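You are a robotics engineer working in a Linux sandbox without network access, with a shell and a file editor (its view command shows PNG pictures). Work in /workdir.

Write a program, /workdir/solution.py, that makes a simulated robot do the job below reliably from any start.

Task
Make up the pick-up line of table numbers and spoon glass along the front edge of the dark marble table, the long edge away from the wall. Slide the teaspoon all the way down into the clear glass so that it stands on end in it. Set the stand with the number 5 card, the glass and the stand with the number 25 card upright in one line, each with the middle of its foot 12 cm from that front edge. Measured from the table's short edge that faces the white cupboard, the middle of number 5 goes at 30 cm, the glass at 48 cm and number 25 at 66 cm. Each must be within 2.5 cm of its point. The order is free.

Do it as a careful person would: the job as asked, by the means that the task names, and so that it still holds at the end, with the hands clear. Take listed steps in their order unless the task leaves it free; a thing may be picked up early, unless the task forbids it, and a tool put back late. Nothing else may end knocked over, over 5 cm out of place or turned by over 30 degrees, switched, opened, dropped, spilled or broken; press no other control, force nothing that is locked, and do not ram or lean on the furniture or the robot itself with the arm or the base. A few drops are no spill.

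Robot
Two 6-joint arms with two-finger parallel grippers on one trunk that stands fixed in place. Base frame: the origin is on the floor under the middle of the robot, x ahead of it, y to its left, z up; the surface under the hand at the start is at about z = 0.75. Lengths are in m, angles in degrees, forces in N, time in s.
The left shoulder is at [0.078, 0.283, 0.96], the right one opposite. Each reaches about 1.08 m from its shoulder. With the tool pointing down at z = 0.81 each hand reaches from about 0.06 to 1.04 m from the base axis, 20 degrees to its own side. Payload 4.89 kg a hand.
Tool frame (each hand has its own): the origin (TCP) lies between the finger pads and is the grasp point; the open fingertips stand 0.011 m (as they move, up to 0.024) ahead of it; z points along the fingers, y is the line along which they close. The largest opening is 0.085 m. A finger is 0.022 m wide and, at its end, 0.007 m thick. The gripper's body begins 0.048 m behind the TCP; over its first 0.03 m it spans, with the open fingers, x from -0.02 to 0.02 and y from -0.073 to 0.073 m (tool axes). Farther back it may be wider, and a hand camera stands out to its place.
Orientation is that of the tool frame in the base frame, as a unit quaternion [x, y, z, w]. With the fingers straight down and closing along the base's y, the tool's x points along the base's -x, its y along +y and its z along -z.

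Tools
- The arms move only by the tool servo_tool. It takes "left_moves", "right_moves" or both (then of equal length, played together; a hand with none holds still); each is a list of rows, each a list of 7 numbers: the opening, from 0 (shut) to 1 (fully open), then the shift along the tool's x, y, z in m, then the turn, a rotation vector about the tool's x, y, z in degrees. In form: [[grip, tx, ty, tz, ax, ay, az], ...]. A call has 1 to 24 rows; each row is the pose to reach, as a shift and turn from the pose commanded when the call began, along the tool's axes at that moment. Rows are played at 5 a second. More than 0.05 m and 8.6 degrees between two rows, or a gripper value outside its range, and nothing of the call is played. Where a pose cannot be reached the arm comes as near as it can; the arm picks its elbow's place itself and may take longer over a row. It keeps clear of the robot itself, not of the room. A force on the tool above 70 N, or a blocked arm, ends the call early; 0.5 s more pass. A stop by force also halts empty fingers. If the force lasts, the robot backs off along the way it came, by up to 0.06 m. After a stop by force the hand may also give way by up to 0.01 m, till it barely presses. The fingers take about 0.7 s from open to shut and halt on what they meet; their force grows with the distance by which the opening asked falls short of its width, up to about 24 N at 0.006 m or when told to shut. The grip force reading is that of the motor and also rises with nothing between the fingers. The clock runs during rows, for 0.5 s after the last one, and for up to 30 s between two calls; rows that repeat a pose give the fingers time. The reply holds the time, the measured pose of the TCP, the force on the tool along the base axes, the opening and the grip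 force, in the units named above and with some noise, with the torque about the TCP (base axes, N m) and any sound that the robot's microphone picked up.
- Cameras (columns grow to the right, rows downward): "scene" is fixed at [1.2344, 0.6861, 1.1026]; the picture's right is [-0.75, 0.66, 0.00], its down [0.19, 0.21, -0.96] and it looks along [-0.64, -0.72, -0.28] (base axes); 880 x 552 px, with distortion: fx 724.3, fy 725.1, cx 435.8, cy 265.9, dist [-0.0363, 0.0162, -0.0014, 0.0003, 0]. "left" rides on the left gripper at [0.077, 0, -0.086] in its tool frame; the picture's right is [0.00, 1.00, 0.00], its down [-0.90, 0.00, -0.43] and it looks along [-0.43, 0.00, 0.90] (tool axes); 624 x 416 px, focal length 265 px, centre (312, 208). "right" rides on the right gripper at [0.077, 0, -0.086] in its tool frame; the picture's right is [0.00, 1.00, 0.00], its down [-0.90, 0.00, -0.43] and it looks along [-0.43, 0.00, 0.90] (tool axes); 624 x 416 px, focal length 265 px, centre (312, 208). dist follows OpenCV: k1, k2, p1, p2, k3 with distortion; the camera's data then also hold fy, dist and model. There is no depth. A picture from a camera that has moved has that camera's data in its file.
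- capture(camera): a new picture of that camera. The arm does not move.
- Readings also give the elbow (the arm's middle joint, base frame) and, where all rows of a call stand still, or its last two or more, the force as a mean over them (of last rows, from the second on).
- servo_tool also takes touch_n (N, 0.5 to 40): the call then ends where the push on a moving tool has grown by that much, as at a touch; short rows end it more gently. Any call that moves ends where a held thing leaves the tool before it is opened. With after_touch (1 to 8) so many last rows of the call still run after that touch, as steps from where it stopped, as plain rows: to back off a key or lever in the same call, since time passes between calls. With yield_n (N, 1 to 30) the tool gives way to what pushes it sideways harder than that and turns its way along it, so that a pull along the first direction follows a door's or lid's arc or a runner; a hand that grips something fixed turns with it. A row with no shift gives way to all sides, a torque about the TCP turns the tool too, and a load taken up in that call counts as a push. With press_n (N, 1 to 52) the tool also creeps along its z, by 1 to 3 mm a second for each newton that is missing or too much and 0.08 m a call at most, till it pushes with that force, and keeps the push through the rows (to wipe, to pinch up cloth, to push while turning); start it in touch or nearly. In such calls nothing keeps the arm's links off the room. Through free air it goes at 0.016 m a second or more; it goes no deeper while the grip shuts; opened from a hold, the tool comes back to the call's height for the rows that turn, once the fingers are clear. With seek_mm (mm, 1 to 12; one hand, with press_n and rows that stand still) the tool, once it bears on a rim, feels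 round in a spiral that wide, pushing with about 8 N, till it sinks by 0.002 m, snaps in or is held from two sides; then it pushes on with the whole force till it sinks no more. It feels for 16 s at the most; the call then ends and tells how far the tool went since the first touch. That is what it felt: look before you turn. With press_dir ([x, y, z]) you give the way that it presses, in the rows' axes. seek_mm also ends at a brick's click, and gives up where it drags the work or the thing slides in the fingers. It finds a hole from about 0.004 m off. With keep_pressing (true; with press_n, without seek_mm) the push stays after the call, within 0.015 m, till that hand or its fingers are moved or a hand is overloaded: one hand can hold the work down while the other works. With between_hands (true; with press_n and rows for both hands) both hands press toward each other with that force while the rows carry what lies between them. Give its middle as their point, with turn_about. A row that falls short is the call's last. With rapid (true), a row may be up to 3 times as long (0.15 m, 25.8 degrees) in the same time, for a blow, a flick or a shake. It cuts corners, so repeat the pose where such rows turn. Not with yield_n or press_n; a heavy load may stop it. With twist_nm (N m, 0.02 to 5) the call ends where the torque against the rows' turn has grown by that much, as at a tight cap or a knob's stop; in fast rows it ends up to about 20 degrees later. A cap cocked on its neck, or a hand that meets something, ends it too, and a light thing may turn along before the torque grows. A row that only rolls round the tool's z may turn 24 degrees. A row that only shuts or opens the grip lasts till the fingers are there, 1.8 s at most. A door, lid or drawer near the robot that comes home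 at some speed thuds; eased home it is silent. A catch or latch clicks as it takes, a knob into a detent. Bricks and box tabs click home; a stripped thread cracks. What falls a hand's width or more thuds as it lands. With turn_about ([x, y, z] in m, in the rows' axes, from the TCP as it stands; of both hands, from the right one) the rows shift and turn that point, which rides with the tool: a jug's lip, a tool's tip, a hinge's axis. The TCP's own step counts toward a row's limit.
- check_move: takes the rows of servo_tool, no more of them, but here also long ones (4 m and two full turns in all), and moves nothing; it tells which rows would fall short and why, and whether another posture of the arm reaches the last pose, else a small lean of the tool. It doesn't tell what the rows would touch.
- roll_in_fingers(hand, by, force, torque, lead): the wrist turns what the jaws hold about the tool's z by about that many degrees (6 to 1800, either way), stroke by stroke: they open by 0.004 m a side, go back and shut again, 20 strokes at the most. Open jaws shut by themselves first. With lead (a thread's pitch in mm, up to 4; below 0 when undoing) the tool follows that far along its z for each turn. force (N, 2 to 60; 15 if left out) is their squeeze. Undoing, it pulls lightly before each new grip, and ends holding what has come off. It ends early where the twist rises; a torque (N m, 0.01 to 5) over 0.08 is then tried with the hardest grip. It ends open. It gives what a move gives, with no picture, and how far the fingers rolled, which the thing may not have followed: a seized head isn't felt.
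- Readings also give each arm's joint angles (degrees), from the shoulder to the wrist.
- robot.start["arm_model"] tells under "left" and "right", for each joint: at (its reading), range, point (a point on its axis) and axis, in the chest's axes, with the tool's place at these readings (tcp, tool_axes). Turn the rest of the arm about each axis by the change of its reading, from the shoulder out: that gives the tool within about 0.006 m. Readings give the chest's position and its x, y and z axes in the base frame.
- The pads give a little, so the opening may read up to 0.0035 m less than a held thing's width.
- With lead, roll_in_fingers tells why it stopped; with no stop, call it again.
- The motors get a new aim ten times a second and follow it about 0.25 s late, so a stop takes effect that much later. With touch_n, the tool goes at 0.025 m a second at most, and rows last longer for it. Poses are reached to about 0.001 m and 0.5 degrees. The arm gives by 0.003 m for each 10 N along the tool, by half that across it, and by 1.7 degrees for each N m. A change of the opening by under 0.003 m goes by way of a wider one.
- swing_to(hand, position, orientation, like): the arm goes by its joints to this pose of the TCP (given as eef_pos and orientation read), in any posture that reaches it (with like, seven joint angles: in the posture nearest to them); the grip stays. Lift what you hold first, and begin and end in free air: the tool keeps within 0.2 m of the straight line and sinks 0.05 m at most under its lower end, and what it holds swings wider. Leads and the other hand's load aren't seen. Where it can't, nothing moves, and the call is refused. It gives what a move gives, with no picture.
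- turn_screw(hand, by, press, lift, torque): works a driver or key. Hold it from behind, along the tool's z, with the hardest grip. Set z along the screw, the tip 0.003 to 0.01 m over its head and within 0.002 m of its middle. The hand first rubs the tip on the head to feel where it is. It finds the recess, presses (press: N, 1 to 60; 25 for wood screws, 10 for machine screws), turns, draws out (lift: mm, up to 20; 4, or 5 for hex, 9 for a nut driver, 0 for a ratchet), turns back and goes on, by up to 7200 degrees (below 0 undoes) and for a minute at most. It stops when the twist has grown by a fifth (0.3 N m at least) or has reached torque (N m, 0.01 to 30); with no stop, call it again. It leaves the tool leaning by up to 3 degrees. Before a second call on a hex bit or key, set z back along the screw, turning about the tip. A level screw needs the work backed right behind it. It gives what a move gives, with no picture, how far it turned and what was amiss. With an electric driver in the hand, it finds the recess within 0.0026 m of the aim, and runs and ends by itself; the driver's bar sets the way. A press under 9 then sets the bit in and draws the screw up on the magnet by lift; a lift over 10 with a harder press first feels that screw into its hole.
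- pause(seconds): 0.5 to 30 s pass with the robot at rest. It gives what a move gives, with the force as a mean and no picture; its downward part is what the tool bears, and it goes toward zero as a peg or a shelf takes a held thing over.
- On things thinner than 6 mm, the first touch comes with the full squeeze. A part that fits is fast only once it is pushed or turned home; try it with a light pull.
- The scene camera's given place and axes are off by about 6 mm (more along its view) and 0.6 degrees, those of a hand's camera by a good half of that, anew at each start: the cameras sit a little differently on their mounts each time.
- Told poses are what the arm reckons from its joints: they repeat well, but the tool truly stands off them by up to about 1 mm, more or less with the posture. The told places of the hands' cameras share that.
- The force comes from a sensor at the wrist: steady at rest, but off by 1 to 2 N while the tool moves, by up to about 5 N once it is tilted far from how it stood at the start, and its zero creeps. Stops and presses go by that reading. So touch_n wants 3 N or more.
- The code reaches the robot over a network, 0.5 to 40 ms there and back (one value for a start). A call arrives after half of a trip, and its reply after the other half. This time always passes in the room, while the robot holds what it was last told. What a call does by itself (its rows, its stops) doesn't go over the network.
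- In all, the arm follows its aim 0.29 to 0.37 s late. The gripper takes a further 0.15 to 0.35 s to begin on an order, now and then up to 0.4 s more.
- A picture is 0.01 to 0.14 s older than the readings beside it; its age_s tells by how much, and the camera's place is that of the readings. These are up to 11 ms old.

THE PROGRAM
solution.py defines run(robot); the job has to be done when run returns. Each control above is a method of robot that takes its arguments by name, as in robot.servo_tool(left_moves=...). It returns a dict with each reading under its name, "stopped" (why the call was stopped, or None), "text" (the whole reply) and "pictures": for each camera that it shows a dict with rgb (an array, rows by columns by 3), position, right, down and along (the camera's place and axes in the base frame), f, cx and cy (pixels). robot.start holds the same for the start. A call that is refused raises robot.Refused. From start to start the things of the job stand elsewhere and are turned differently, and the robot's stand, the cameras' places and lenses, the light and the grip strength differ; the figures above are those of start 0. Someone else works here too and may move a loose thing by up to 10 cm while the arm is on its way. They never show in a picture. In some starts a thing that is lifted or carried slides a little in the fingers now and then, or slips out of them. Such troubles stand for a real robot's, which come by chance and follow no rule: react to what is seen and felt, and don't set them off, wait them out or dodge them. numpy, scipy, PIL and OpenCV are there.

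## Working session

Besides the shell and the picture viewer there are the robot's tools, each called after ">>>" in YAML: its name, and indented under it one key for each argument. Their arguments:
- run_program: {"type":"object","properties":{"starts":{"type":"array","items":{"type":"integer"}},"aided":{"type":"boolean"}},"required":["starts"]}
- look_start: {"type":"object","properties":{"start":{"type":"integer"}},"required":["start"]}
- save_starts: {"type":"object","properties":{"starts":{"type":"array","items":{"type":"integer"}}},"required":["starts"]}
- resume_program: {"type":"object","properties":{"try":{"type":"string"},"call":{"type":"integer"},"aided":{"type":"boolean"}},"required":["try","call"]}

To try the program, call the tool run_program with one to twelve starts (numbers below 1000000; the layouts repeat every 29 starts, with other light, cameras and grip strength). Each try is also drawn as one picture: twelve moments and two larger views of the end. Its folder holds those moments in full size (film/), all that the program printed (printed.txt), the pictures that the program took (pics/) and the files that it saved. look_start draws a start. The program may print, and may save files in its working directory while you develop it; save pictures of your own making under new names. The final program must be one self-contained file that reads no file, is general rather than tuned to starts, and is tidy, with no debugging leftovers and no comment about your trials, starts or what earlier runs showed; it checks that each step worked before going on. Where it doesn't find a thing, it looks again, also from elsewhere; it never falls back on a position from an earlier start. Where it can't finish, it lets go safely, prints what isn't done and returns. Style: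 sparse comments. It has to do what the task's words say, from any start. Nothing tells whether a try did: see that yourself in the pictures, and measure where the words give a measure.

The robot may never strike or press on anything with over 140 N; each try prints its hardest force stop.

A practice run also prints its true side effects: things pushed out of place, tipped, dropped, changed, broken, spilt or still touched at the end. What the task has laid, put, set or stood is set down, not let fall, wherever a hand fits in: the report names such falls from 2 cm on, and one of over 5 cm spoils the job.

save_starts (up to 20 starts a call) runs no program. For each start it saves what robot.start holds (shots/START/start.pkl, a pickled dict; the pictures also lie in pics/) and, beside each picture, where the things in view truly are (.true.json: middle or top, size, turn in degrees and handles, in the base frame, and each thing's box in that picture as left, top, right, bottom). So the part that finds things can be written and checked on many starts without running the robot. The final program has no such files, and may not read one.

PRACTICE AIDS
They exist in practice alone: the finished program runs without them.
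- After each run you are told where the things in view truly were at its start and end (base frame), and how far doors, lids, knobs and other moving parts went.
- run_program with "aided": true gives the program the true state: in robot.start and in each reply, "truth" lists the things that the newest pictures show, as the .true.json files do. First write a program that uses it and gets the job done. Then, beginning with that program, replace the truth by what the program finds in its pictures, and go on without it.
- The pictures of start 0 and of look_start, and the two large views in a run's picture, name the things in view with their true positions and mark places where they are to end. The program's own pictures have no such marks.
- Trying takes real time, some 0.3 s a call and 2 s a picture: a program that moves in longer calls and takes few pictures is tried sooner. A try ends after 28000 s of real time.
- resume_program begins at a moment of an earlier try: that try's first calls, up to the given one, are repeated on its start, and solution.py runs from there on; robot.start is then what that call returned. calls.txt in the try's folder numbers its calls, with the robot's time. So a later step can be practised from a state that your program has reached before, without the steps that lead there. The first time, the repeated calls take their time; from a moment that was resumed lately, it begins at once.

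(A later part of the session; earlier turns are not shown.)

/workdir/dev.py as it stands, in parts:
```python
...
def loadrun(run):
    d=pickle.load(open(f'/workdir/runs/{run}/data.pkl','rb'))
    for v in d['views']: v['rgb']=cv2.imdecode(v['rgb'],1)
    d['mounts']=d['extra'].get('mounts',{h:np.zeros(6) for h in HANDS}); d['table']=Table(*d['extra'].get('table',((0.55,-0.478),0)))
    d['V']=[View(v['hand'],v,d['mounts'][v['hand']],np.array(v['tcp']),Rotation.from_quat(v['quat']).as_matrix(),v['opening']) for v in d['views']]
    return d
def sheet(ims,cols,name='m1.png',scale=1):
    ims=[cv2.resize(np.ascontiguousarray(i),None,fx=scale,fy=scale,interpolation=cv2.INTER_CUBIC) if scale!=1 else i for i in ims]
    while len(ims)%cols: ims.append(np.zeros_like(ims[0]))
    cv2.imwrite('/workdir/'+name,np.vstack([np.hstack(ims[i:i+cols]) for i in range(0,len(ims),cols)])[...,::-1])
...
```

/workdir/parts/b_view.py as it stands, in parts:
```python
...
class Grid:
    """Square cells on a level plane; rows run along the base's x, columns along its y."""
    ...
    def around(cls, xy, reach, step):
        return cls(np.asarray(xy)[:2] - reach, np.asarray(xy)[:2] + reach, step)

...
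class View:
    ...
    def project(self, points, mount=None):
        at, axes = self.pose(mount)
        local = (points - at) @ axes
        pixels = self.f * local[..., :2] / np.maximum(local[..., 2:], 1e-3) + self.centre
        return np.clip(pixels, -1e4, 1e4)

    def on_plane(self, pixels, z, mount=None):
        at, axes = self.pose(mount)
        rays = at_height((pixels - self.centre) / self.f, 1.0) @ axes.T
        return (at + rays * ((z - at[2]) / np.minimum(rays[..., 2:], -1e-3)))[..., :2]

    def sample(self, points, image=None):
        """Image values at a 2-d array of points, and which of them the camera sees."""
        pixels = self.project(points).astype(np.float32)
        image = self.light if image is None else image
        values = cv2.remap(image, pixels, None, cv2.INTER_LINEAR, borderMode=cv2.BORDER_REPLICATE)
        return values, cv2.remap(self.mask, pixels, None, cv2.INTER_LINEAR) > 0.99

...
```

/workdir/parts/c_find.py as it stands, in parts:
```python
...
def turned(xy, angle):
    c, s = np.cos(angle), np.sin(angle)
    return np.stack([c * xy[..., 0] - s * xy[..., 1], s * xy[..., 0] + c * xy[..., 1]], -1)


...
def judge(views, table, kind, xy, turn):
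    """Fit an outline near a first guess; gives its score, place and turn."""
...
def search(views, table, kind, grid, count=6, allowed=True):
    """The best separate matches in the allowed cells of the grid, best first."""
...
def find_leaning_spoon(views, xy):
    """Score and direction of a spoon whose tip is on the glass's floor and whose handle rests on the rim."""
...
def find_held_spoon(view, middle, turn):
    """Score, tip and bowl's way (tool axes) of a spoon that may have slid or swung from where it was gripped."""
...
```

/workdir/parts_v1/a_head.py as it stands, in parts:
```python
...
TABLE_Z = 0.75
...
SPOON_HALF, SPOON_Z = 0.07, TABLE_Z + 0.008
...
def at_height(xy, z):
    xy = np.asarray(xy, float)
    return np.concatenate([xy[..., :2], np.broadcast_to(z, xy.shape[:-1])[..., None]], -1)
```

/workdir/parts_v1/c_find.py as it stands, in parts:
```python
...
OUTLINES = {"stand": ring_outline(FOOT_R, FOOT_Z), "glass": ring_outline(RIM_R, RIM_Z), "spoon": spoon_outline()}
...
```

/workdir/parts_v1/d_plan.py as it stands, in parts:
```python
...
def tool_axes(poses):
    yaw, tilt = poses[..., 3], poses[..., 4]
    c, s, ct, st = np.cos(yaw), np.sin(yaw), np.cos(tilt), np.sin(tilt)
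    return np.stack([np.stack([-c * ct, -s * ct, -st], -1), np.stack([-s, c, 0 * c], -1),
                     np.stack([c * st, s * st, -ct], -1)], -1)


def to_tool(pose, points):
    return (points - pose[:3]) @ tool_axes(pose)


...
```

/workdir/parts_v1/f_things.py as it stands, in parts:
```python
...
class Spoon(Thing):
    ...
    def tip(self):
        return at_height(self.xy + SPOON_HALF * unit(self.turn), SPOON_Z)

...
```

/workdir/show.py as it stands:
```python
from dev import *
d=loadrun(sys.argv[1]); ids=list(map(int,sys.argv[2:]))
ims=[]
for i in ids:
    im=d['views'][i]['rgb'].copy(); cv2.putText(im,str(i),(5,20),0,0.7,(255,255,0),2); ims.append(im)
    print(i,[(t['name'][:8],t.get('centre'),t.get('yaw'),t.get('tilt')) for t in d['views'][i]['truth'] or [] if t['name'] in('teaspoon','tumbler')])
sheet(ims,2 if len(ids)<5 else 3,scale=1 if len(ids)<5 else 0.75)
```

```bash
cd /workdir && cat > t14.py <<'EOF'
# single-view scores of new outlines on the whole-job runs
from dev import *
for run in sys.argv[1:]:
    d=loadrun(run); T=d['table']; print(run)
    for i,(v,V) in enumerate(zip(d['views'],d['V'])):
        if i<12 or v['width']<0.08 : continue
        out=f"{i} z{v['tcp'][2]-.75:.3f} t{np.degrees(v['pose'][4]):.0f}"
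        for t in v['truth'] or []:
            kind={'table number':'stand','tumbler':'glass','teaspoon':'spoon'}.get(t['name'])
            if not kind: continue
            c=np.array(t['centre'][:2])
            look=V.on_plane(np.array([312.,150.]),0.75)
            if np.linalg.norm(c-v['tcp'][:2])>0.24: continue
            if kind=='spoon' and t['centre'][2]>0.78: continue
            g=Grid.around(c,0.22,0.0015)
            f=search([V],T,kind,g,6,np.linalg.norm(g.xy-c,axis=-1)<0.14)
            good=[m for m in f if np.linalg.norm(m[1]-c)<0.008]; bad=[m for m in f if np.linalg.norm(m[1]-c)>=0.008]
            s=judge([V],T,kind,c,np.radians(t['yaw']))
            out+=f" | {kind} d{np.linalg.norm(c-v['tcp'][:2]):.2f} J{s[0]:.2f} e{np.linalg.norm(s[1]-c)*1e3:.1f} T{good[0][0] if good else 0:.2f} f{bad[0][0] if bad else 0:.2f}"
        print(out,flush=True)
EOF
(python t14.py 011_start1 011_start0 > o1.txt &  python t14.py 011_start14 011_start19 > o2.txt; wait); cat o1.txt o2.txt
```

```text
011_start1
12 z0.250 t32 | stand d0.16 J0.53 e3.4 T0.53 f0.12
13 z0.249 t0 | glass d0.00 J0.48 e1.9 T0.48 f0.16
14 z0.150 t0 | glass d0.00 J0.59 e1.3 T0.59 f0.15
15 z0.118 t0 | glass d0.00 J0.65 e1.5 T0.65 f0.12
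18 z0.150 t0 | glass d0.00 J0.58 e1.4 T0.58 f0.14
19 z0.250 t-4 | spoon d0.03 J0.53 e0.3 T0.53 f0.26 | stand d0.24 J0.54 e0.7 T0.54 f0.13
20 z0.140 t-4 | spoon d0.03 J0.64 e0.2 T0.64 f0.16 | stand d0.24 J0.15 e1.3 T0.15 f0.11
21 z0.070 t-4 | spoon d0.03 J0.63 e0.5 T0.63 f0.23 | stand d0.24 J0.00 e8.2 T0.00 f0.06
24 z0.260 t40 | glass d0.22 J0.33 e2.7 T0.33 f0.13 | stand d0.11 J0.02 e3.8 T0.00 f0.11
26 z0.260 t40 | glass d0.22 J0.31 e2.6 T0.31 f0.17 | stand d0.11 J0.02 e4.6 T0.00 f0.13
27 z0.157 t68 | glass d0.06 J0.31 e4.8 T0.00 f0.35
28 z0.260 t40 | glass d0.22 J0.27 e3.5 T0.27 f0.14 | stand d0.11 J0.02 e3.4 T0.00 f0.09
29 z0.251 t10 | stand d0.14 J0.47 e0.0 T0.47 f0.15
30 z0.150 t33 | stand d0.13 J0.55 e0.6 T0.55 f0.13
31 z0.064 t55 | stand d0.09 J0.52 e1.8 T0.41 f0.26
32 z0.250 t10 | stand d0.14 J0.47 e1.2 T0.47 f0.15
33 z0.150 t33 | stand d0.13 J0.56 e0.3 T0.56 f0.10
34 z0.064 t55 | stand d0.09 J0.50 e1.3 T0.49 f0.16
37 z0.064 t55 | stand d0.09 J0.45 e0.9 T0.45 f0.15
38 z0.250 t10 | stand d0.14 J0.48 e2.2 T0.48 f0.10
39 z0.150 t33 | stand d0.13 J0.60 e2.7 T0.60 f0.10
40 z0.064 t55 | stand d0.08 J0.45 e5.8 T0.46 f0.14
43 z0.064 t55 | stand d0.08 J0.30 e5.8 T0.00 f0.29
44 z0.270 t-5 | glass d0.00 J0.50 e2.0 T0.50 f0.14 | stand d0.18 J0.58 e1.0 T0.58 f0.13 | stand d0.17 J0.32 e1.5 T0.32 f0.13
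45 z0.270 t-5 | glass d0.00 J0.56 e0.9 T0.56 f0.26 | stand d0.19 J0.26 e1.3 T0.26 f0.13 | stand d0.17 J0.57 e0.9 T0.57 f0.16
011_start0
12 z0.250 t-4 | spoon d0.03 J0.47 e1.9 T0.47 f0.22 | stand d0.19 J0.44 e1.9 T0.44 f0.11
13 z0.140 t-4 | spoon d0.03 J0.56 e1.7 T0.56 f0.21 | stand d0.19 J0.34 e1.8 T0.33 f0.13
14 z0.070 t-4 | spoon d0.03 J0.53 e1.7 T0.53 f0.21 | stand d0.19 J0.16 e2.9 T0.16 f0.13
17 z0.260 t40 | glass d0.22 J0.34 e4.0 T0.34 f0.20
19 z0.260 t40 | glass d0.22 J0.31 e2.2 T0.31 f0.17
20 z0.156 t68 | glass d0.06 J0.43 e8.1 T0.00 f0.44
21 z0.260 t40 | glass d0.22 J0.25 e4.6 T0.25 f0.17
22 z0.250 t20 | glass d0.00 J0.47 e2.5 T0.46 f0.22
23 z0.150 t24 | glass d0.00 J0.50 e2.7 T0.51 f0.21
24 z0.118 t24 | glass d0.00 J0.52 e3.0 T0.52 f0.26
27 z0.150 t24 | glass d0.00 J0.51 e1.3 T0.51 f0.21 | stand d0.19 J0.60 e1.8 T0.60 f0.16
28 z0.250 t10 | stand d0.14 J0.56 e2.5 T0.56 f0.16
29 z0.150 t33 | stand d0.13 J0.63 e2.1 T0.63 f0.14
30 z0.064 t55 | stand d0.09 J0.51 e5.0 T0.49 f0.25
33 z0.064 t55 | stand d0.09 J0.48 e5.0 T0.48 f0.22
34 z0.250 t10 | stand d0.14 J0.51 e3.4 T0.51 f0.13
35 z0.151 t32 | stand d0.13 J0.52 e4.1 T0.52 f0.13
36 z0.064 t55 | stand d0.08 J0.47 e7.2 T0.44 f0.15
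39 z0.065 t55 | stand d0.08 J0.46 e7.3 T0.46 f0.12
40 z0.270 t-5 | glass d0.00 J0.53 e1.9 T0.53 f0.15 | stand d0.18 J0.60 e0.3 T0.60 f0.16 | stand d0.18 J0.30 e1.3 T0.30 f0.11
41 z0.270 t-5 | glass d0.00 J0.45 e1.4 T0.45 f0.27 | stand d0.18 J0.29 e1.4 T0.29 f0.15 | stand d0.18 J0.63 e1.3 T0.63 f0.17
011_start14
12 z0.250 t32 | stand d0.16 J0.60 e1.1 T0.60 f0.13
13 z0.247 t12 | glass d0.00 J0.46 e2.1 T0.46 f0.13
14 z0.150 t12 | glass d0.00 J0.58 e1.3 T0.58 f0.18
15 z0.117 t12 | glass d0.00 J0.59 e1.0 T0.59 f0.21
18 z0.150 t12 | spoon d0.13 J0.68 e1.1 T0.68 f0.21 | glass d0.00 J0.48 e0.9 T0.48 f0.20
19 z0.250 t-4 | spoon d0.03 J0.43 e1.1 T0.44 f0.25 | glass d0.15 J0.39 e1.4 T0.38 f0.28
20 z0.140 t-4 | spoon d0.03 J0.60 e0.7 T0.60 f0.29 | glass d0.15 J0.29 e1.1 T0.29 f0.21
21 z0.070 t-4 | spoon d0.03 J0.66 e0.5 T0.66 f0.24 | glass d0.15 J0.09 e0.9 T0.00 f0.19
24 z0.260 t40 | glass d0.22 J0.26 e3.1 T0.26 f0.18
26 z0.260 t40 | glass d0.22 J0.27 e4.9 T0.26 f0.20
27 z0.157 t68 | glass d0.06 J0.40 e5.3 T0.39 f0.25 | stand d0.22 J0.00 e8.2 T0.00 f0.00
28 z0.260 t40 | glass d0.22 J0.23 e3.2 T0.23 f0.21
29 z0.250 t10 | stand d0.14 J0.56 e0.3 T0.56 f0.14
30 z0.150 t33 | stand d0.13 J0.60 e0.9 T0.60 f0.12
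31 z0.064 t55 | stand d0.09 J0.54 e4.0 T0.53 f0.25
34 z0.064 t55 | glass d0.20 J0.17 e0.6 T0.00 f0.13 | stand d0.09 J0.64 e3.1 T0.64 f0.17
35 z0.250 t10 | stand d0.14 J0.56 e0.7 T0.56 f0.13
36 z0.150 t32 | stand d0.13 J0.60 e1.1 T0.60 f0.13
37 z0.065 t55 | stand d0.09 J0.55 e4.2 T0.55 f0.19
40 z0.064 t55 | glass d0.16 J0.10 e3.4 T0.00 f0.11 | stand d0.09 J0.57 e4.2 T0.57 f0.15
41 z0.269 t-5 | glass d0.00 J0.50 e1.7 T0.49 f0.16 | stand d0.18 J0.59 e0.5 T0.59 f0.19 | stand d0.18 J0.30 e0.4 T0.30 f0.10
42 z0.271 t-5 | glass d0.00 J0.50 e1.2 T0.50 f0.23 | stand d0.18 J0.29 e0.3 T0.29 f0.13 | stand d0.18 J0.58 e0.4 T0.58 f0.18
011_start19
12 z0.249 t32 | spoon d0.22 J0.56 e0.9 T0.56 f0.19 | stand d0.16 J0.56 e1.5 T0.56 f0.11
13 z0.252 t0 | spoon d0.19 J0.55 e0.2 T0.55 f0.20 | glass d0.00 J0.52 e1.1 T0.53 f0.15
14 z0.150 t0 | spoon d0.19 J0.59 e0.3 T0.58 f0.18 | glass d0.00 J0.62 e0.4 T0.62 f0.12
15 z0.118 t0 | spoon d0.19 J0.55 e0.7 T0.56 f0.16 | glass d0.00 J0.60 e0.8 T0.60 f0.12
18 z0.150 t0 | glass d0.00 J0.60 e1.2 T0.60 f0.13
19 z0.250 t-4 | spoon d0.03 J0.55 e1.5 T0.55 f0.24 | stand d0.16 J0.56 e1.9 T0.56 f0.14
20 z0.140 t-4 | spoon d0.03 J0.60 e1.4 T0.59 f0.23 | stand d0.16 J0.62 e1.2 T0.63 f0.12
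21 z0.070 t-4 | spoon d0.03 J0.62 e1.6 T0.62 f0.22 | stand d0.16 J0.56 e1.1 T0.56 f0.12
24 z0.260 t40 | glass d0.22 J0.37 e4.6 T0.37 f0.14 | stand d0.24 J0.00 e8.2 T0.00 f0.00
26 z0.260 t40 | glass d0.22 J0.27 e5.6 T0.27 f0.20 | stand d0.24 J0.00 e8.2 T0.00 f0.00
27 z0.157 t68 | glass d0.05 J0.55 e4.7 T0.55 f0.28 | stand d0.22 J0.00 e8.2 T0.00 f0.00
28 z0.260 t40 | glass d0.22 J0.37 e5.2 T0.37 f0.17 | stand d0.24 J0.00 e8.2 T0.00 f0.00
29 z0.250 t10 | stand d0.14 J0.57 e1.0 T0.57 f0.15
30 z0.150 t32 | stand d0.13 J0.63 e0.9 T0.63 f0.15
31 z0.065 t55 | stand d0.09 J0.65 e2.8 T0.59 f0.30
34 z0.064 t55 | glass d0.20 J0.18 e3.1 T0.15 f0.08 | stand d0.09 J0.59 e3.2 T0.59 f0.23
35 z0.249 t10 | glass d0.20 J0.44 e0.3 T0.44 f0.18 | stand d0.13 J0.51 e1.3 T0.51 f0.12
36 z0.250 t10 | stand d0.14 J0.56 e1.7 T0.56 f0.11
37 z0.150 t33 | stand d0.13 J0.57 e1.6 T0.57 f0.08
38 z0.064 t55 | stand d0.09 J0.53 e2.3 T0.53 f0.11
41 z0.064 t55 | glass d0.20 J0.13 e4.8 T0.13 f0.03 | stand d0.09 J0.65 e1.1 T0.63 f0.17
42 z0.270 t-5 | glass d0.01 J0.58 e2.5 T0.58 f0.15 | stand d0.18 J0.58 e0.4 T0.58 f0.13 | stand d0.18 J0.28 e0.6 T0.28 f0.12
43 z0.270 t-5 | glass d0.00 J0.54 e3.3 T0.55 f0.27 | stand d0.18 J0.29 e2.0 T0.29 f0.11 | stand d0.18 J0.57 e1.3 T0.57 f0.21
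```

```bash
cd /workdir && python show.py 011_start1 22 23 25 27 44 45
```

```text
22 [('teaspoon', [0.606, 0.237, 0.786], -131.0, 0), ('tumbler', [0.669, -0.001, 0.796], 170.0, 0)]
23 [('teaspoon', [0.686, 0.001, 0.947], -171.0, 72), ('tumbler', [0.669, -0.001, 0.796], 170.0, 0)]
25 [('teaspoon', [0.683, 0.0, 0.828], -172.0, 72), ('tumbler', [0.669, -0.001, 0.796], 170.0, 0)]
27 [('teaspoon', [0.682, 0.001, 0.817], -167.0, 54), ('tumbler', [0.669, -0.001, 0.796], 170.0, 0)]
44 [('teaspoon', [0.682, 0.001, 0.817], -167.0, 54), ('tumbler', [0.669, -0.001, 0.796], 170.0, 0)]
45 [('teaspoon', [0.682, 0.001, 0.817], -167.0, 54), ('tumbler', [0.669, -0.001, 0.796], 170.0, 0)]
```

View /workdir/m1.png

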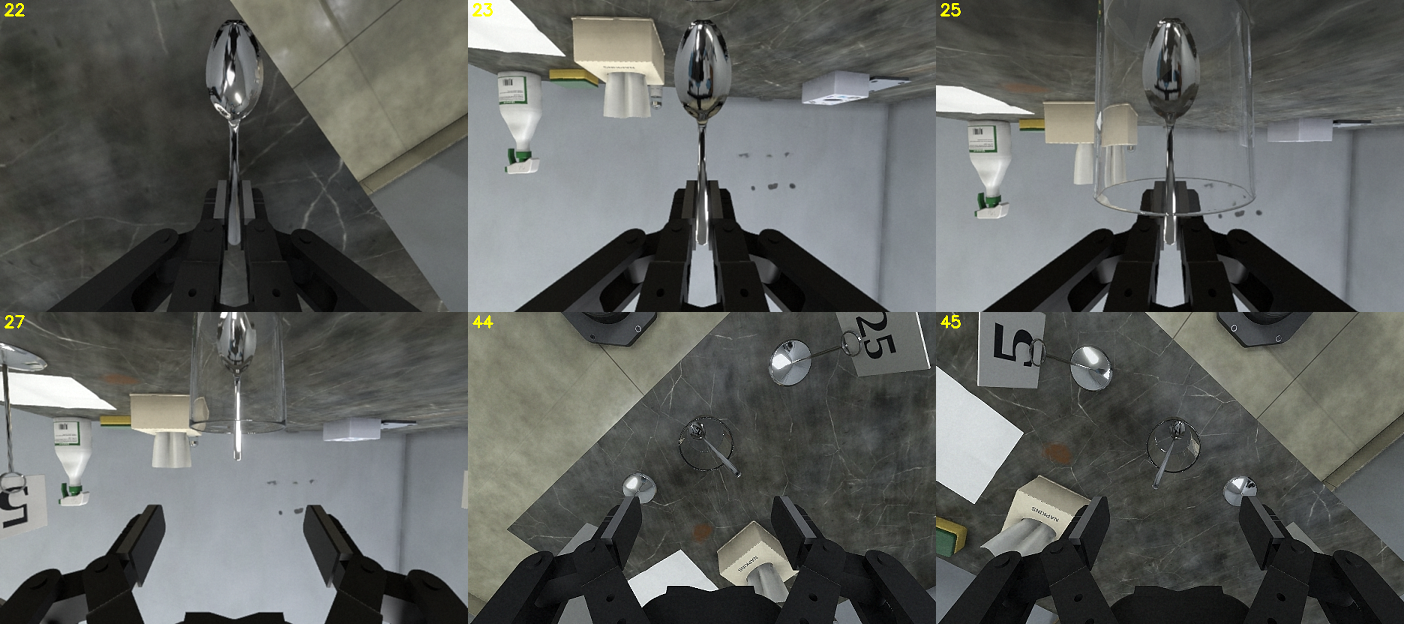

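```bash
cd /workdir && cat > t15.py <<'EOF'
from dev import *
for run in sys.argv[1:]:
    d=loadrun(run); T=d['table']; print(run)
    for i,(v,V) in enumerate(zip(d['views'],d['V'])):
        if i<12 or v['width']<0.08 : continue
        tt={t['name']:t for t in v['truth'] or []}
        if 'tumbler' not in tt: continue
        c=np.array(tt['tumbler']['centre'][:2])
        if np.linalg.norm(c-v['tcp'][:2])>0.24: continue
        sp=tt.get('teaspoon'); inside=sp is not None and sp['centre'][2]>0.8 and sp['centre'][2]<0.82
        t0=time.time(); s,turn=find_leaning_spoon([V],c)
        print(i,f"z{v['tcp'][2]-.75:.3f} t{np.degrees(v['pose'][4]):.0f} d{np.linalg.norm(c-v['tcp'][:2]):.2f}",'IN' if inside else '--',f'{s:.2f} {np.degrees(turn)%360:.0f}',(sp['yaw']+180)%360 if inside else '',f'{time.time()-t0:.1f}s',flush=True)
EOF
(python t15.py 011_start1 011_start0 > o1.txt &  python t15.py 011_start14 011_start19 > o2.txt; wait); cat o1.txt o2.txt
```

```text
011_start1
13 z0.249 t0 d0.00 -- 0.09 280  0.1s
14 z0.150 t0 d0.00 -- 0.15 76  0.1s
15 z0.118 t0 d0.00 -- 0.14 87  0.1s
18 z0.150 t0 d0.00 -- 0.17 318  0.1s
24 z0.260 t40 d0.22 -- 0.23 230  0.1s
26 z0.260 t40 d0.22 -- 0.20 286  0.1s
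27 z0.157 t68 d0.06 IN 0.56 10 13.0 0.1s
28 z0.260 t40 d0.22 IN 0.36 21 13.0 0.1s
44 z0.270 t-5 d0.00 IN 0.45 9 13.0 0.1s
45 z0.270 t-5 d0.00 IN 0.42 11 13.0 0.1s
011_start0
17 z0.260 t40 d0.22 -- 0.16 281  0.1s
19 z0.260 t40 d0.22 -- 0.18 329  0.1s
20 z0.156 t68 d0.06 IN 0.40 343 339.0 0.1s
21 z0.260 t40 d0.22 IN 0.32 358 339.0 0.1s
22 z0.250 t20 d0.00 IN 0.49 343 339.0 0.1s
23 z0.150 t24 d0.00 IN 0.34 180 339.0 0.1s
24 z0.118 t24 d0.00 IN 0.37 343 339.0 0.1s
27 z0.150 t24 d0.00 IN 0.46 49 48.0 0.1s
40 z0.270 t-5 d0.00 IN 0.40 47 48.0 0.1s
41 z0.270 t-5 d0.00 IN 0.53 48 48.0 0.1s
011_start14
13 z0.247 t12 d0.00 -- 0.11 304  0.1s
14 z0.150 t12 d0.00 -- 0.22 186  0.1s
15 z0.117 t12 d0.00 -- 0.33 192  0.1s
18 z0.150 t12 d0.00 -- 0.15 311  0.1s
19 z0.250 t-4 d0.15 -- 0.21 15  0.1s
20 z0.140 t-4 d0.15 -- 0.25 125  0.1s
21 z0.070 t-4 d0.15 -- 0.12 96  0.1s
24 z0.260 t40 d0.22 -- 0.16 98  0.1s
26 z0.260 t40 d0.22 -- 0.18 74  0.1s
27 z0.157 t68 d0.06 IN 0.50 62 62.0 0.1s
28 z0.260 t40 d0.22 IN 0.21 80 62.0 0.1s
34 z0.064 t55 d0.20 IN 0.35 54 62.0 0.1s
40 z0.064 t55 d0.16 IN 0.10 30 62.0 0.1s
41 z0.269 t-5 d0.00 IN 0.39 58 62.0 0.1s
42 z0.271 t-5 d0.00 IN 0.57 59 62.0 0.1s
011_start19
13 z0.252 t0 d0.00 -- 0.11 159  0.1s
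14 z0.150 t0 d0.00 -- 0.09 289  0.1s
15 z0.118 t0 d0.00 -- 0.14 194  0.1s
18 z0.150 t0 d0.00 -- 0.18 330  0.1s
24 z0.260 t40 d0.22 -- 0.21 334  0.1s
26 z0.260 t40 d0.22 -- 0.19 65  0.1s
27 z0.157 t68 d0.05 IN 0.41 127 124.0 0.1s
28 z0.260 t40 d0.22 IN 0.31 126 124.0 0.1s
34 z0.064 t55 d0.20 IN 0.38 96 124.0 0.1s
35 z0.249 t10 d0.20 IN 0.48 115 124.0 0.1s
41 z0.064 t55 d0.20 IN 0.57 328 124.0 0.1s
42 z0.270 t-5 d0.01 IN 0.42 123 124.0 0.1s
43 z0.270 t-5 d0.00 IN 0.48 123 124.0 0.1s
```

```bash
cd /workdir && cat > t16.py <<'EOF'
from dev import *
for run in sys.argv[1:]:
    d=loadrun(run); T=d['table']; print(run)
    if not np.any(d['mounts']['left']):
        st=run.split('start')[1]
    ref=None
    for i,(v,V) in enumerate(zip(d['views'],d['V'])):
        tt={t['name']:t for t in v['truth'] or []}
        sp=tt.get('teaspoon')
        if sp is None: continue
        if v['width']>0.02:
            if sp['centre'][2]<0.765: ref=None; last=sp
            continue
        if not 0.002<v['width']<0.02: continue
        if np.linalg.norm(np.array(sp['centre'])-v['tcp'])>0.08: continue
        if ref is None:
            g=v['pose'].copy(); g[2]-=0.03
            s=Spoon(last['centre'][:2],np.radians(last['yaw']))
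            ref=(to_tool(g,at_height(s.xy,SPOON_Z)),Rotation.from_matrix(tool_axes(g).T)*Rotation.from_euler('z',s.turn),to_tool(g,s.tip()))
        t0=time.time(); sc,tip,way=find_held_spoon(V,ref[0],ref[1])
        mid=tip-SPOON_HALF*way
        true=(np.array(sp['centre'])-V.tcp)@V.tool_axes
        w=V.tool_axes@way
        print(i,f"t{np.degrees(v['pose'][4]):.0f} w{v['width']*1e3:.1f} s{sc:.2f} tipmove",1e3*(tip-ref[2]),'miderr',1e3*(mid-true),f"dip {np.degrees(np.arcsin(-w[2])):.0f} true tilt {sp['tilt']} {time.time()-t0:.1f}s",flush=True)
EOF
(python t16.py 011_start1 011_start0 011_start14 011_start19 010_start2 > o1.txt &  python t16.py 010_start9 010_start21 > o2.txt; wait); cat o1.txt o2.txt
```

```text
011_start1
22 t-4 w8.2 s0.48 tipmove [-0.1  0.8  1.3] miderr [ 0.1 -0.  -1.6] dip 1 true tilt 0 0.5s
23 t68 w8.2 s0.48 tipmove [-1.2  0.3  3.1] miderr [-1.4 -0.1 -0.7] dip 74 true tilt 72 0.4s
25 t68 w8.2 s0.41 tipmove [-0.2  0.9  3.2] miderr [-0.4 -1.1  0.6] dip 74 true tilt 72 0.4s
011_start0
15 t-4 w8.4 s0.36 tipmove [-1.2 -1.6  3.2] miderr [-0.9 -0.9 -1.2] dip 2 true tilt 2 0.3s
16 t68 w8.4 s0.43 tipmove [-1.   0.8  5.5] miderr [-0.8 -0.3 -0.3] dip 75 true tilt 72 0.3s
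18 t68 w8.4 s0.35 tipmove [ -2.3  -0.6 -14.5] miderr [-1.7  0.   1.5] dip 64 true tilt 61 0.3s
011_start14
22 t-4 w8.0 s0.48 tipmove [-0.1  0.3  1.3] miderr [ 0.1  0.  -0.6] dip 1 true tilt 1 0.3s
23 t68 w8.0 s0.37 tipmove [0.4 0.7 1.4] miderr [-0.1 -0.6 -0.3] dip 73 true tilt 72 0.3s
25 t68 w8.0 s0.36 tipmove [ 9.8 -1.5 40.4] miderr [16.1  0.2 17. ] dip 88 true tilt 70 0.3s
011_start19
22 t-4 w8.1 s0.45 tipmove [-0.1  2.3  2.3] miderr [-0.4  0.7 -0.4] dip 1 true tilt 0 0.3s
23 t68 w8.1 s0.39 tipmove [0.4 2.1 2. ] miderr [ 0.3  0.2 -1.2] dip 73 true tilt 72 0.2s
25 t68 w8.1 s0.36 tipmove [-0.6  3.3  6.1] miderr [-0.  -0.1 -0.4] dip 76 true tilt 72 0.3s
010_start2
5 t-4 w8.0 s0.47 tipmove [-1.3  1.2  8.4] miderr [-0.5  0.7  0.3] dip 5 true tilt 0 0.4s
6 t68 w8.0 s0.38 tipmove [-2.8  2.3 16.7] miderr [-0.3  1.   3. ] dip 82 true tilt 72 0.3s
7 t-4 w8.0 s0.46 tipmove [-1.4  1.5  9.3] miderr [-1.1  0.1  0.9] dip 6 true tilt 0 0.3s
12 t-4 w8.0 s0.48 tipmove [-0.2  0.   7.5] miderr [-0.4  0.4  1.1] dip 4 true tilt 0 0.3s
13 t68 w8.0 s0.34 tipmove [ 0.5 -1.4 30.1] miderr [ 4.6 -1.1  9.4] dip 89 true tilt 72 0.3s
14 t-4 w8.0 s0.47 tipmove [-2.8 -0.1 20.9] miderr [-0.7  0.3  0.2] dip 13 true tilt 9 0.3s
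19 t-4 w6.1 s0.24 tipmove [-20.4   4.2  77.9] miderr [42.   1.2 31.2] dip 44 true tilt 6 0.3s
20 t68 w6.1 s0.24 tipmove [-51.3   3.1  72.3] miderr [23.2 -1.2 17. ] dip 51 true tilt 72 0.2s
21 t-4 w6.1 s0.23 tipmove [-21.    3.7  83.2] miderr [42.9  1.7 35.3] dip 46 true tilt 5 0.2s
26 t4 w8.3 s0.50 tipmove [-0.6  1.6 11. ] miderr [-1.3 -0.2  1.2] dip 6 true tilt 1 0.3s
010_start9
5 t-4 w8.0 s0.47 tipmove [-2.1  1.9  2.1] miderr [-1.9  0.6 -1.5] dip 1 true tilt 0 0.5s
10 t-4 w8.0 s0.34 tipmove [-2.8 -0.1  3.9] miderr [-2.4 -0.3 -0.1] dip 2 true tilt 17 0.3s
11 t68 w8.0 s0.42 tipmove [-2.8 -0.8  4.3] miderr [-2.4  1.3 -0.7] dip 75 true tilt 74 0.3s
12 t-4 w8.0 s0.38 tipmove [-2.4  0.1  4.9] miderr [-1.7 -1.2 -0.1] dip 3 true tilt 17 0.2s
17 t-4 w8.0 s0.37 tipmove [-2.8 -0.8  3.6] miderr [-2.5  0.7 -0.2] dip 2 true tilt 18 0.3s
18 t68 w8.0 s0.35 tipmove [-4.7  1.5 35.4] miderr [2.  0.6 9.6] dip 88 true tilt 74 0.3s
19 t-3 w8.0 s0.33 tipmove [-3.4 -1.6  5.1] miderr [-2.3  0.1 -0.4] dip 4 true tilt 21 0.3s
24 t-4 w8.0 s0.31 tipmove [-27.    0.5  61.7] miderr [-6.4  2.1 16.3] dip 41 true tilt 18 0.3s
25 t68 w8.0 s0.35 tipmove [-3.9  0.5 34.4] miderr [ 1.7 -0.   9.7] dip 88 true tilt 74 0.3s
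26 t-4 w8.0 s0.36 tipmove [-2.9 -3.2  4.9] miderr [-2.3  0.5  0.1] dip 3 true tilt 19 0.3s
31 t-4 w8.0 s0.26 tipmove [-5.4 -4.1 25.5] miderr [-1.9  3.4  5.8] dip 16 true tilt 10 0.2s
32 t68 w8.0 s0.25 tipmove [-7.6 -3.7 37.2] miderr [-1.3  2.2  9.9] dip 82 true tilt 74 0.3s
33 t-4 w8.0 s0.31 tipmove [ -2.2  -7.4 -10.5] miderr [-3.6  1.7 -3.8] dip -6 true tilt 13 0.2s
42 t-4 w8.0 s0.45 tipmove [-3.6 -0.1  2. ] miderr [-3.4  0.7 -1.7] dip 1 true tilt 1 0.3s
43 t68 w8.0 s0.43 tipmove [-3.6 -0.8  9.9] miderr [-2.   1.  -1.8] dip 78 true tilt 76 0.3s
44 t-4 w8.0 s0.40 tipmove [-4.6 -0.7 10. ] miderr [-3.2  1.2 -2.1] dip 6 true tilt 5 0.2s
49 t-4 w8.0 s0.43 tipmove [-3.1  0.2  2. ] miderr [-2.9  0.2 -1.6] dip 1 true tilt 2 0.3s
50 t68 w8.0 s0.42 tipmove [-4.4 -0.7  8.8] miderr [-3.   1.7 -0.8] dip 77 true tilt 75 0.2s
51 t-4 w8.0 s0.43 tipmove [-3.6  0.1  7.1] miderr [-2.6  0.7 -1. ] dip 4 true tilt 4 0.3s
010_start21
5 t-4 w8.1 s0.49 tipmove [-3.2  0.4 11.2] miderr [-2.1 -0.   1.8] dip 7 true tilt 1 0.2s
6 t68 w8.1 s0.46 tipmove [-2.8 -1.1 16.6] miderr [-0.4  1.6  1.4] dip 82 true tilt 75 0.2s
7 t-4 w8.1 s0.47 tipmove [-3.8 -0.6 14.4] miderr [-2.4  0.   1.1] dip 9 true tilt 5 0.2s
12 t-4 w8.1 s0.45 tipmove [-4.8  0.6 14.2] miderr [-1.7  0.3  0.6] dip 9 true tilt 3 0.2s
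13 t68 w8.1 s0.48 tipmove [-3.9  0.7 22.8] miderr [-0.2  0.5  0.9] dip 86 true tilt 79 0.2s
14 t-4 w8.1 s0.46 tipmove [-5.8  0.1 20.2] miderr [-2.1  0.3  0.5] dip 13 true tilt 8 0.3s
19 t-4 w8.1 s0.48 tipmove [-4.1  0.6  9.8] miderr [-2.2  0.5  1.5] dip 6 true tilt 1 0.3s
20 t68 w8.1 s0.48 tipmove [-3.5  1.3 12.2] miderr [-1.2 -0.1  2.5] dip 80 true tilt 72 0.3s
21 t-4 w8.1 s0.45 tipmove [-4.6  0.6 10.1] miderr [-2.4  0.3  1.7] dip 6 true tilt 1 0.3s
26 t-4 w8.1 s0.46 tipmove [-3.   0.8  9. ] miderr [-2.  -0.2  1.2] dip 6 true tilt 1 0.3s
31 t-4 w8.1 s0.44 tipmove [-3.6  1.6 10.2] miderr [-2.5  0.9  1.5] dip 6 true tilt 2 0.3s
32 t68 w8.1 s0.51 tipmove [-2.   2.9 12.4] miderr [-1.3 -0.1  2. ] dip 79 true tilt 72 0.3s
33 t-4 w8.1 s0.45 tipmove [-2.8  2.2 11.3] miderr [-2.   1.   1.4] dip 7 true tilt 2 0.3s
42 t-4 w8.1 s0.50 tipmove [-3.5  0.8  9.8] miderr [-2.5  0.3  1.4] dip 6 true tilt 4 0.3s
43 t68 w8.1 s0.49 tipmove [-2.3  1.7 11.4] miderr [-1.5 -1.   2.2] dip 79 true tilt 72 0.3s
44 t-4 w8.1 s0.49 tipmove [-3.1  1.2 10.3] miderr [-2.1  0.7  1.7] dip 6 true tilt 4 0.2s
49 t-4 w8.1 s0.45 tipmove [-3.3  1.4 11.2] miderr [-2.1  0.2  1.8] dip 7 true tilt 2 0.2s
50 t68 w8.1 s0.49 tipmove [-2.4  1.8 12.3] miderr [-0.9  1.   2.2] dip 80 true tilt 72 0.2s
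51 t-4 w8.1 s0.44 tipmove [-5.2 -0.  17.9] miderr [-2.4  1.1  1.3] dip 11 true tilt 4 0.2s
56 t-4 w8.1 s0.46 tipmove [-3.1  0.4 10.3] miderr [-2.   0.4  0.6] dip 6 true tilt 1 0.2s
57 t68 w8.1 s0.47 tipmove [-2.3  0.3 16.6] miderr [-1.1  1.3  1.4] dip 82 true tilt 75 0.2s
58 t-4 w8.1 s0.47 tipmove [-3.4  0.2 14.4] miderr [-2.   0.6  0.8] dip 9 true tilt 4 0.2s
```

```bash
cd /workdir && cat > t17.py <<'EOF'
from dev import *
ims=[]
for run,ids in (('011_start1',(22,23)),('011_start14',(22,23,25)),('011_start19',(23,)),('011_start0',(16,)),('010_start9',(18,))):
    d=loadrun(run); T=d['table']
    for i in ids:
        v,V=d['views'][i],d['V'][i]
        j=i
        while d['views'][j]['width']<0.02: j-=1
        last=[t for t in d['views'][j]['truth'] if t['name']=='teaspoon'][0]
        g=d['views'][j+1]['pose'].copy(); g[2]-=0.03
        s=Spoon(last['centre'][:2],np.radians(last['yaw']))
        ref=(to_tool(g,at_height(s.xy,SPOON_Z)),Rotation.from_matrix(tool_axes(g).T)*Rotation.from_euler('z',s.turn))
        pts=ref[0]+ref[1].apply(OUTLINES['spoon'][0]-[0,0,SPOON_Z])
        px=V.project(V.tcp+pts@V.tool_axes.T)
        im=cv2.resize(v['rgb'][:345,252:372],None,fx=3,fy=3,interpolation=cv2.INTER_CUBIC)
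        im=(255*(im/255.)**0.7).astype(np.uint8)
        for p in px: cv2.circle(im,(int((p[0]-252+.5)*3),int((p[1]+.5)*3)),1,(255,0,0),-1)
        ims.append(im)
sheet(ims[:5],5); sheet(ims[5:],3,'m2.png')
EOF
python t17.py
```

```text
(no output)
```

View /workdir/m1.png

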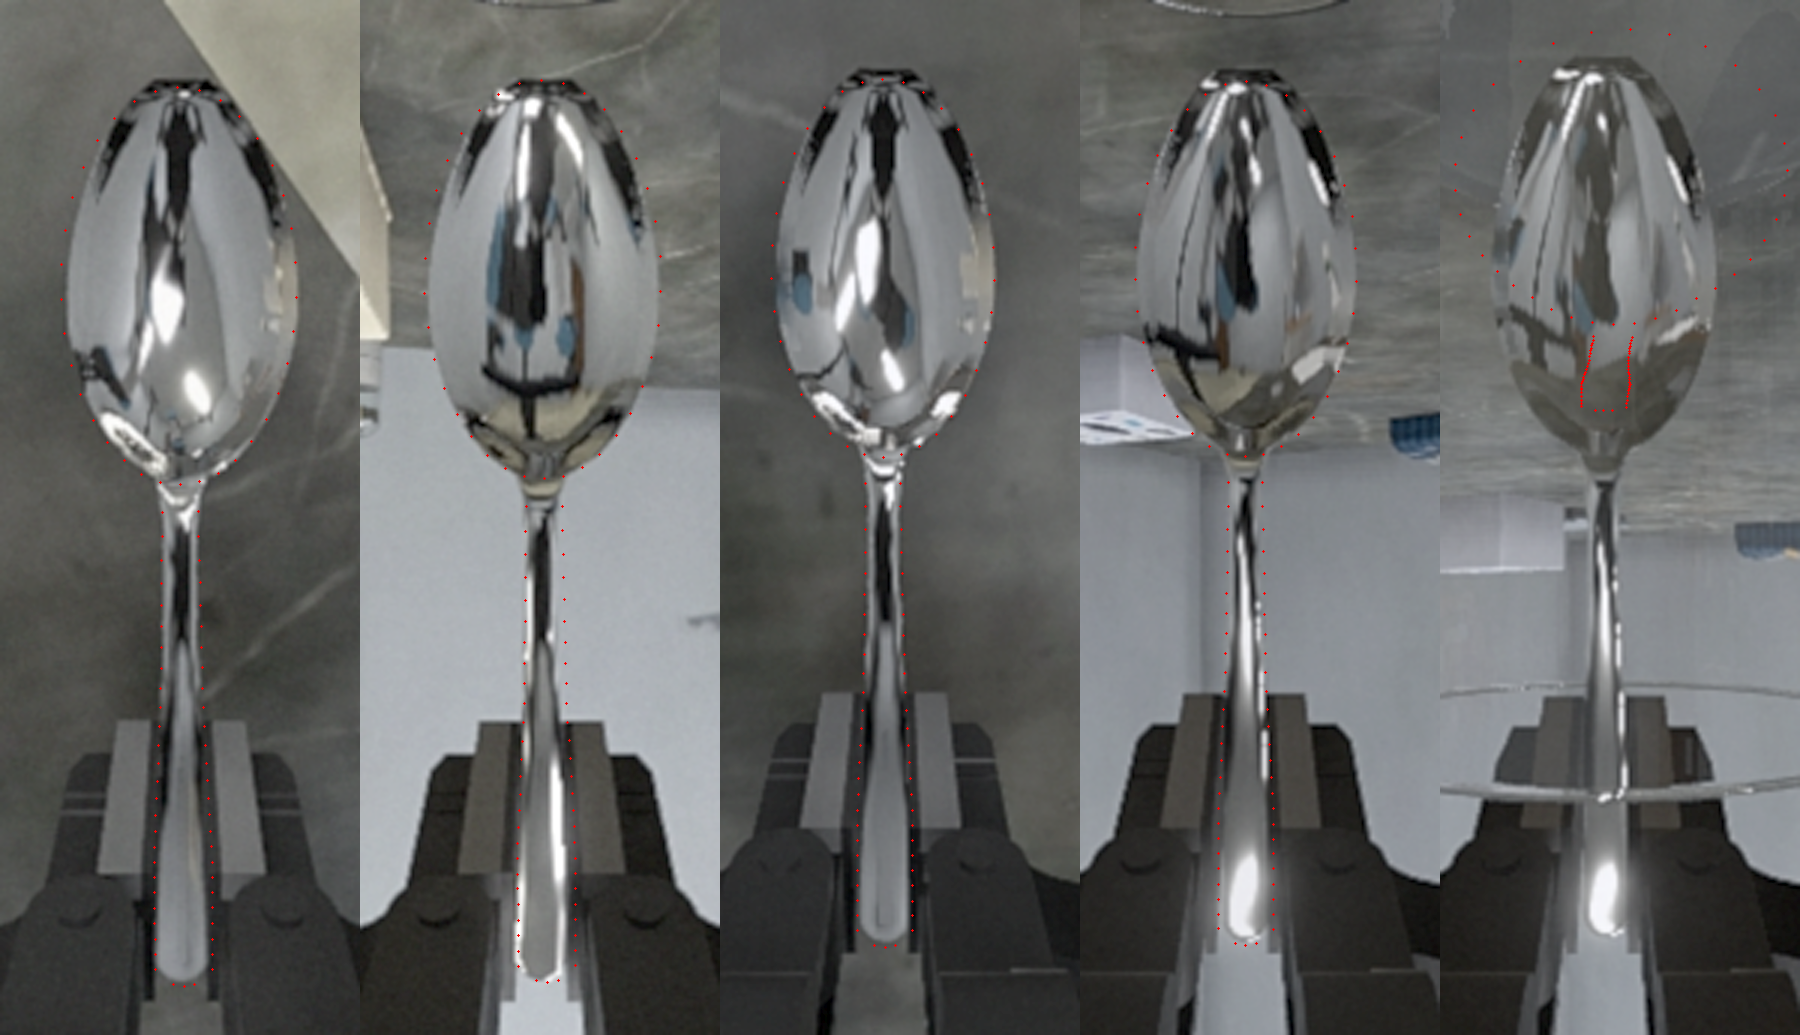

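```bash
cd /workdir && cat > t18.py <<'EOF'
from dev import *
np.set_printoptions(precision=2)
S=np.array([-0.066,-0.06,-0.05,-0.04,-0.03,-0.02,-0.01,0,0.01,0.02,0.023,0.026,0.029,0.032,0.036,0.04,0.045,0.05,0.055,0.06,0.064,0.067,0.069])
Z=np.interp(S, [-0.07, -0.05, 0, 0.022, 0.03, 0.07], [0.003, 0.003, 0.009, 0.013, 0.011, 0.008])
acc=0; W=np.arange(0.001,0.017,0.0001); ends=[]
ims=[]
for run,ids in (('011_start1',(22,)),('011_start14',(22,)),('011_start19',(22,)),('011_start0',(15,))):
    d=loadrun(run)
    for i in ids:
        v,V=d['views'][i],d['V'][i]
        t=[t for t in v['truth'] if t['name']=='teaspoon'][0]
        last=[t for t in d['views'][i-1]['truth'] if t['name']=='teaspoon'][0]
        g=v['pose'].copy(); g[2]-=0.03
        s=Spoon(last['centre'][:2],np.radians(last['yaw']))
        ss,ww=np.meshgrid(np.arange(0.078,-0.078,-0.00015),np.arange(-0.02,0.02,0.00015),indexing='ij')
        z=np.interp(ss,[-0.07, -0.05, 0, 0.022, 0.03, 0.07], [0.003, 0.003, 0.009, 0.013, 0.011, 0.008])
        pts=at_height(s.xy+turned(np.stack([ss,ww],-1),s.turn),TABLE_Z+z+0.0295)
        im=V.sample(pts,v['rgb'])[0]; im=(255*(im/255.)**0.7).astype(np.uint8)
        for k in range(-70,71,10):
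            r=int((0.078-k/1e3)/0.00015); cv2.line(im,(0,r),(12,r),(255,0,0),1); cv2.putText(im,str(k),(14,r+4),0,0.4,(255,255,0),1)
        P=OUTLINES['spoon'][0]
        for p in P: cv2.circle(im,(int((p[1]+0.02)/0.00015),int((0.078-p[0])/0.00015)),1,(255,0,0),-1)
        ims.append(im)
sheet(ims,4)
EOF
python t18.py
```

```text
(no output)
```

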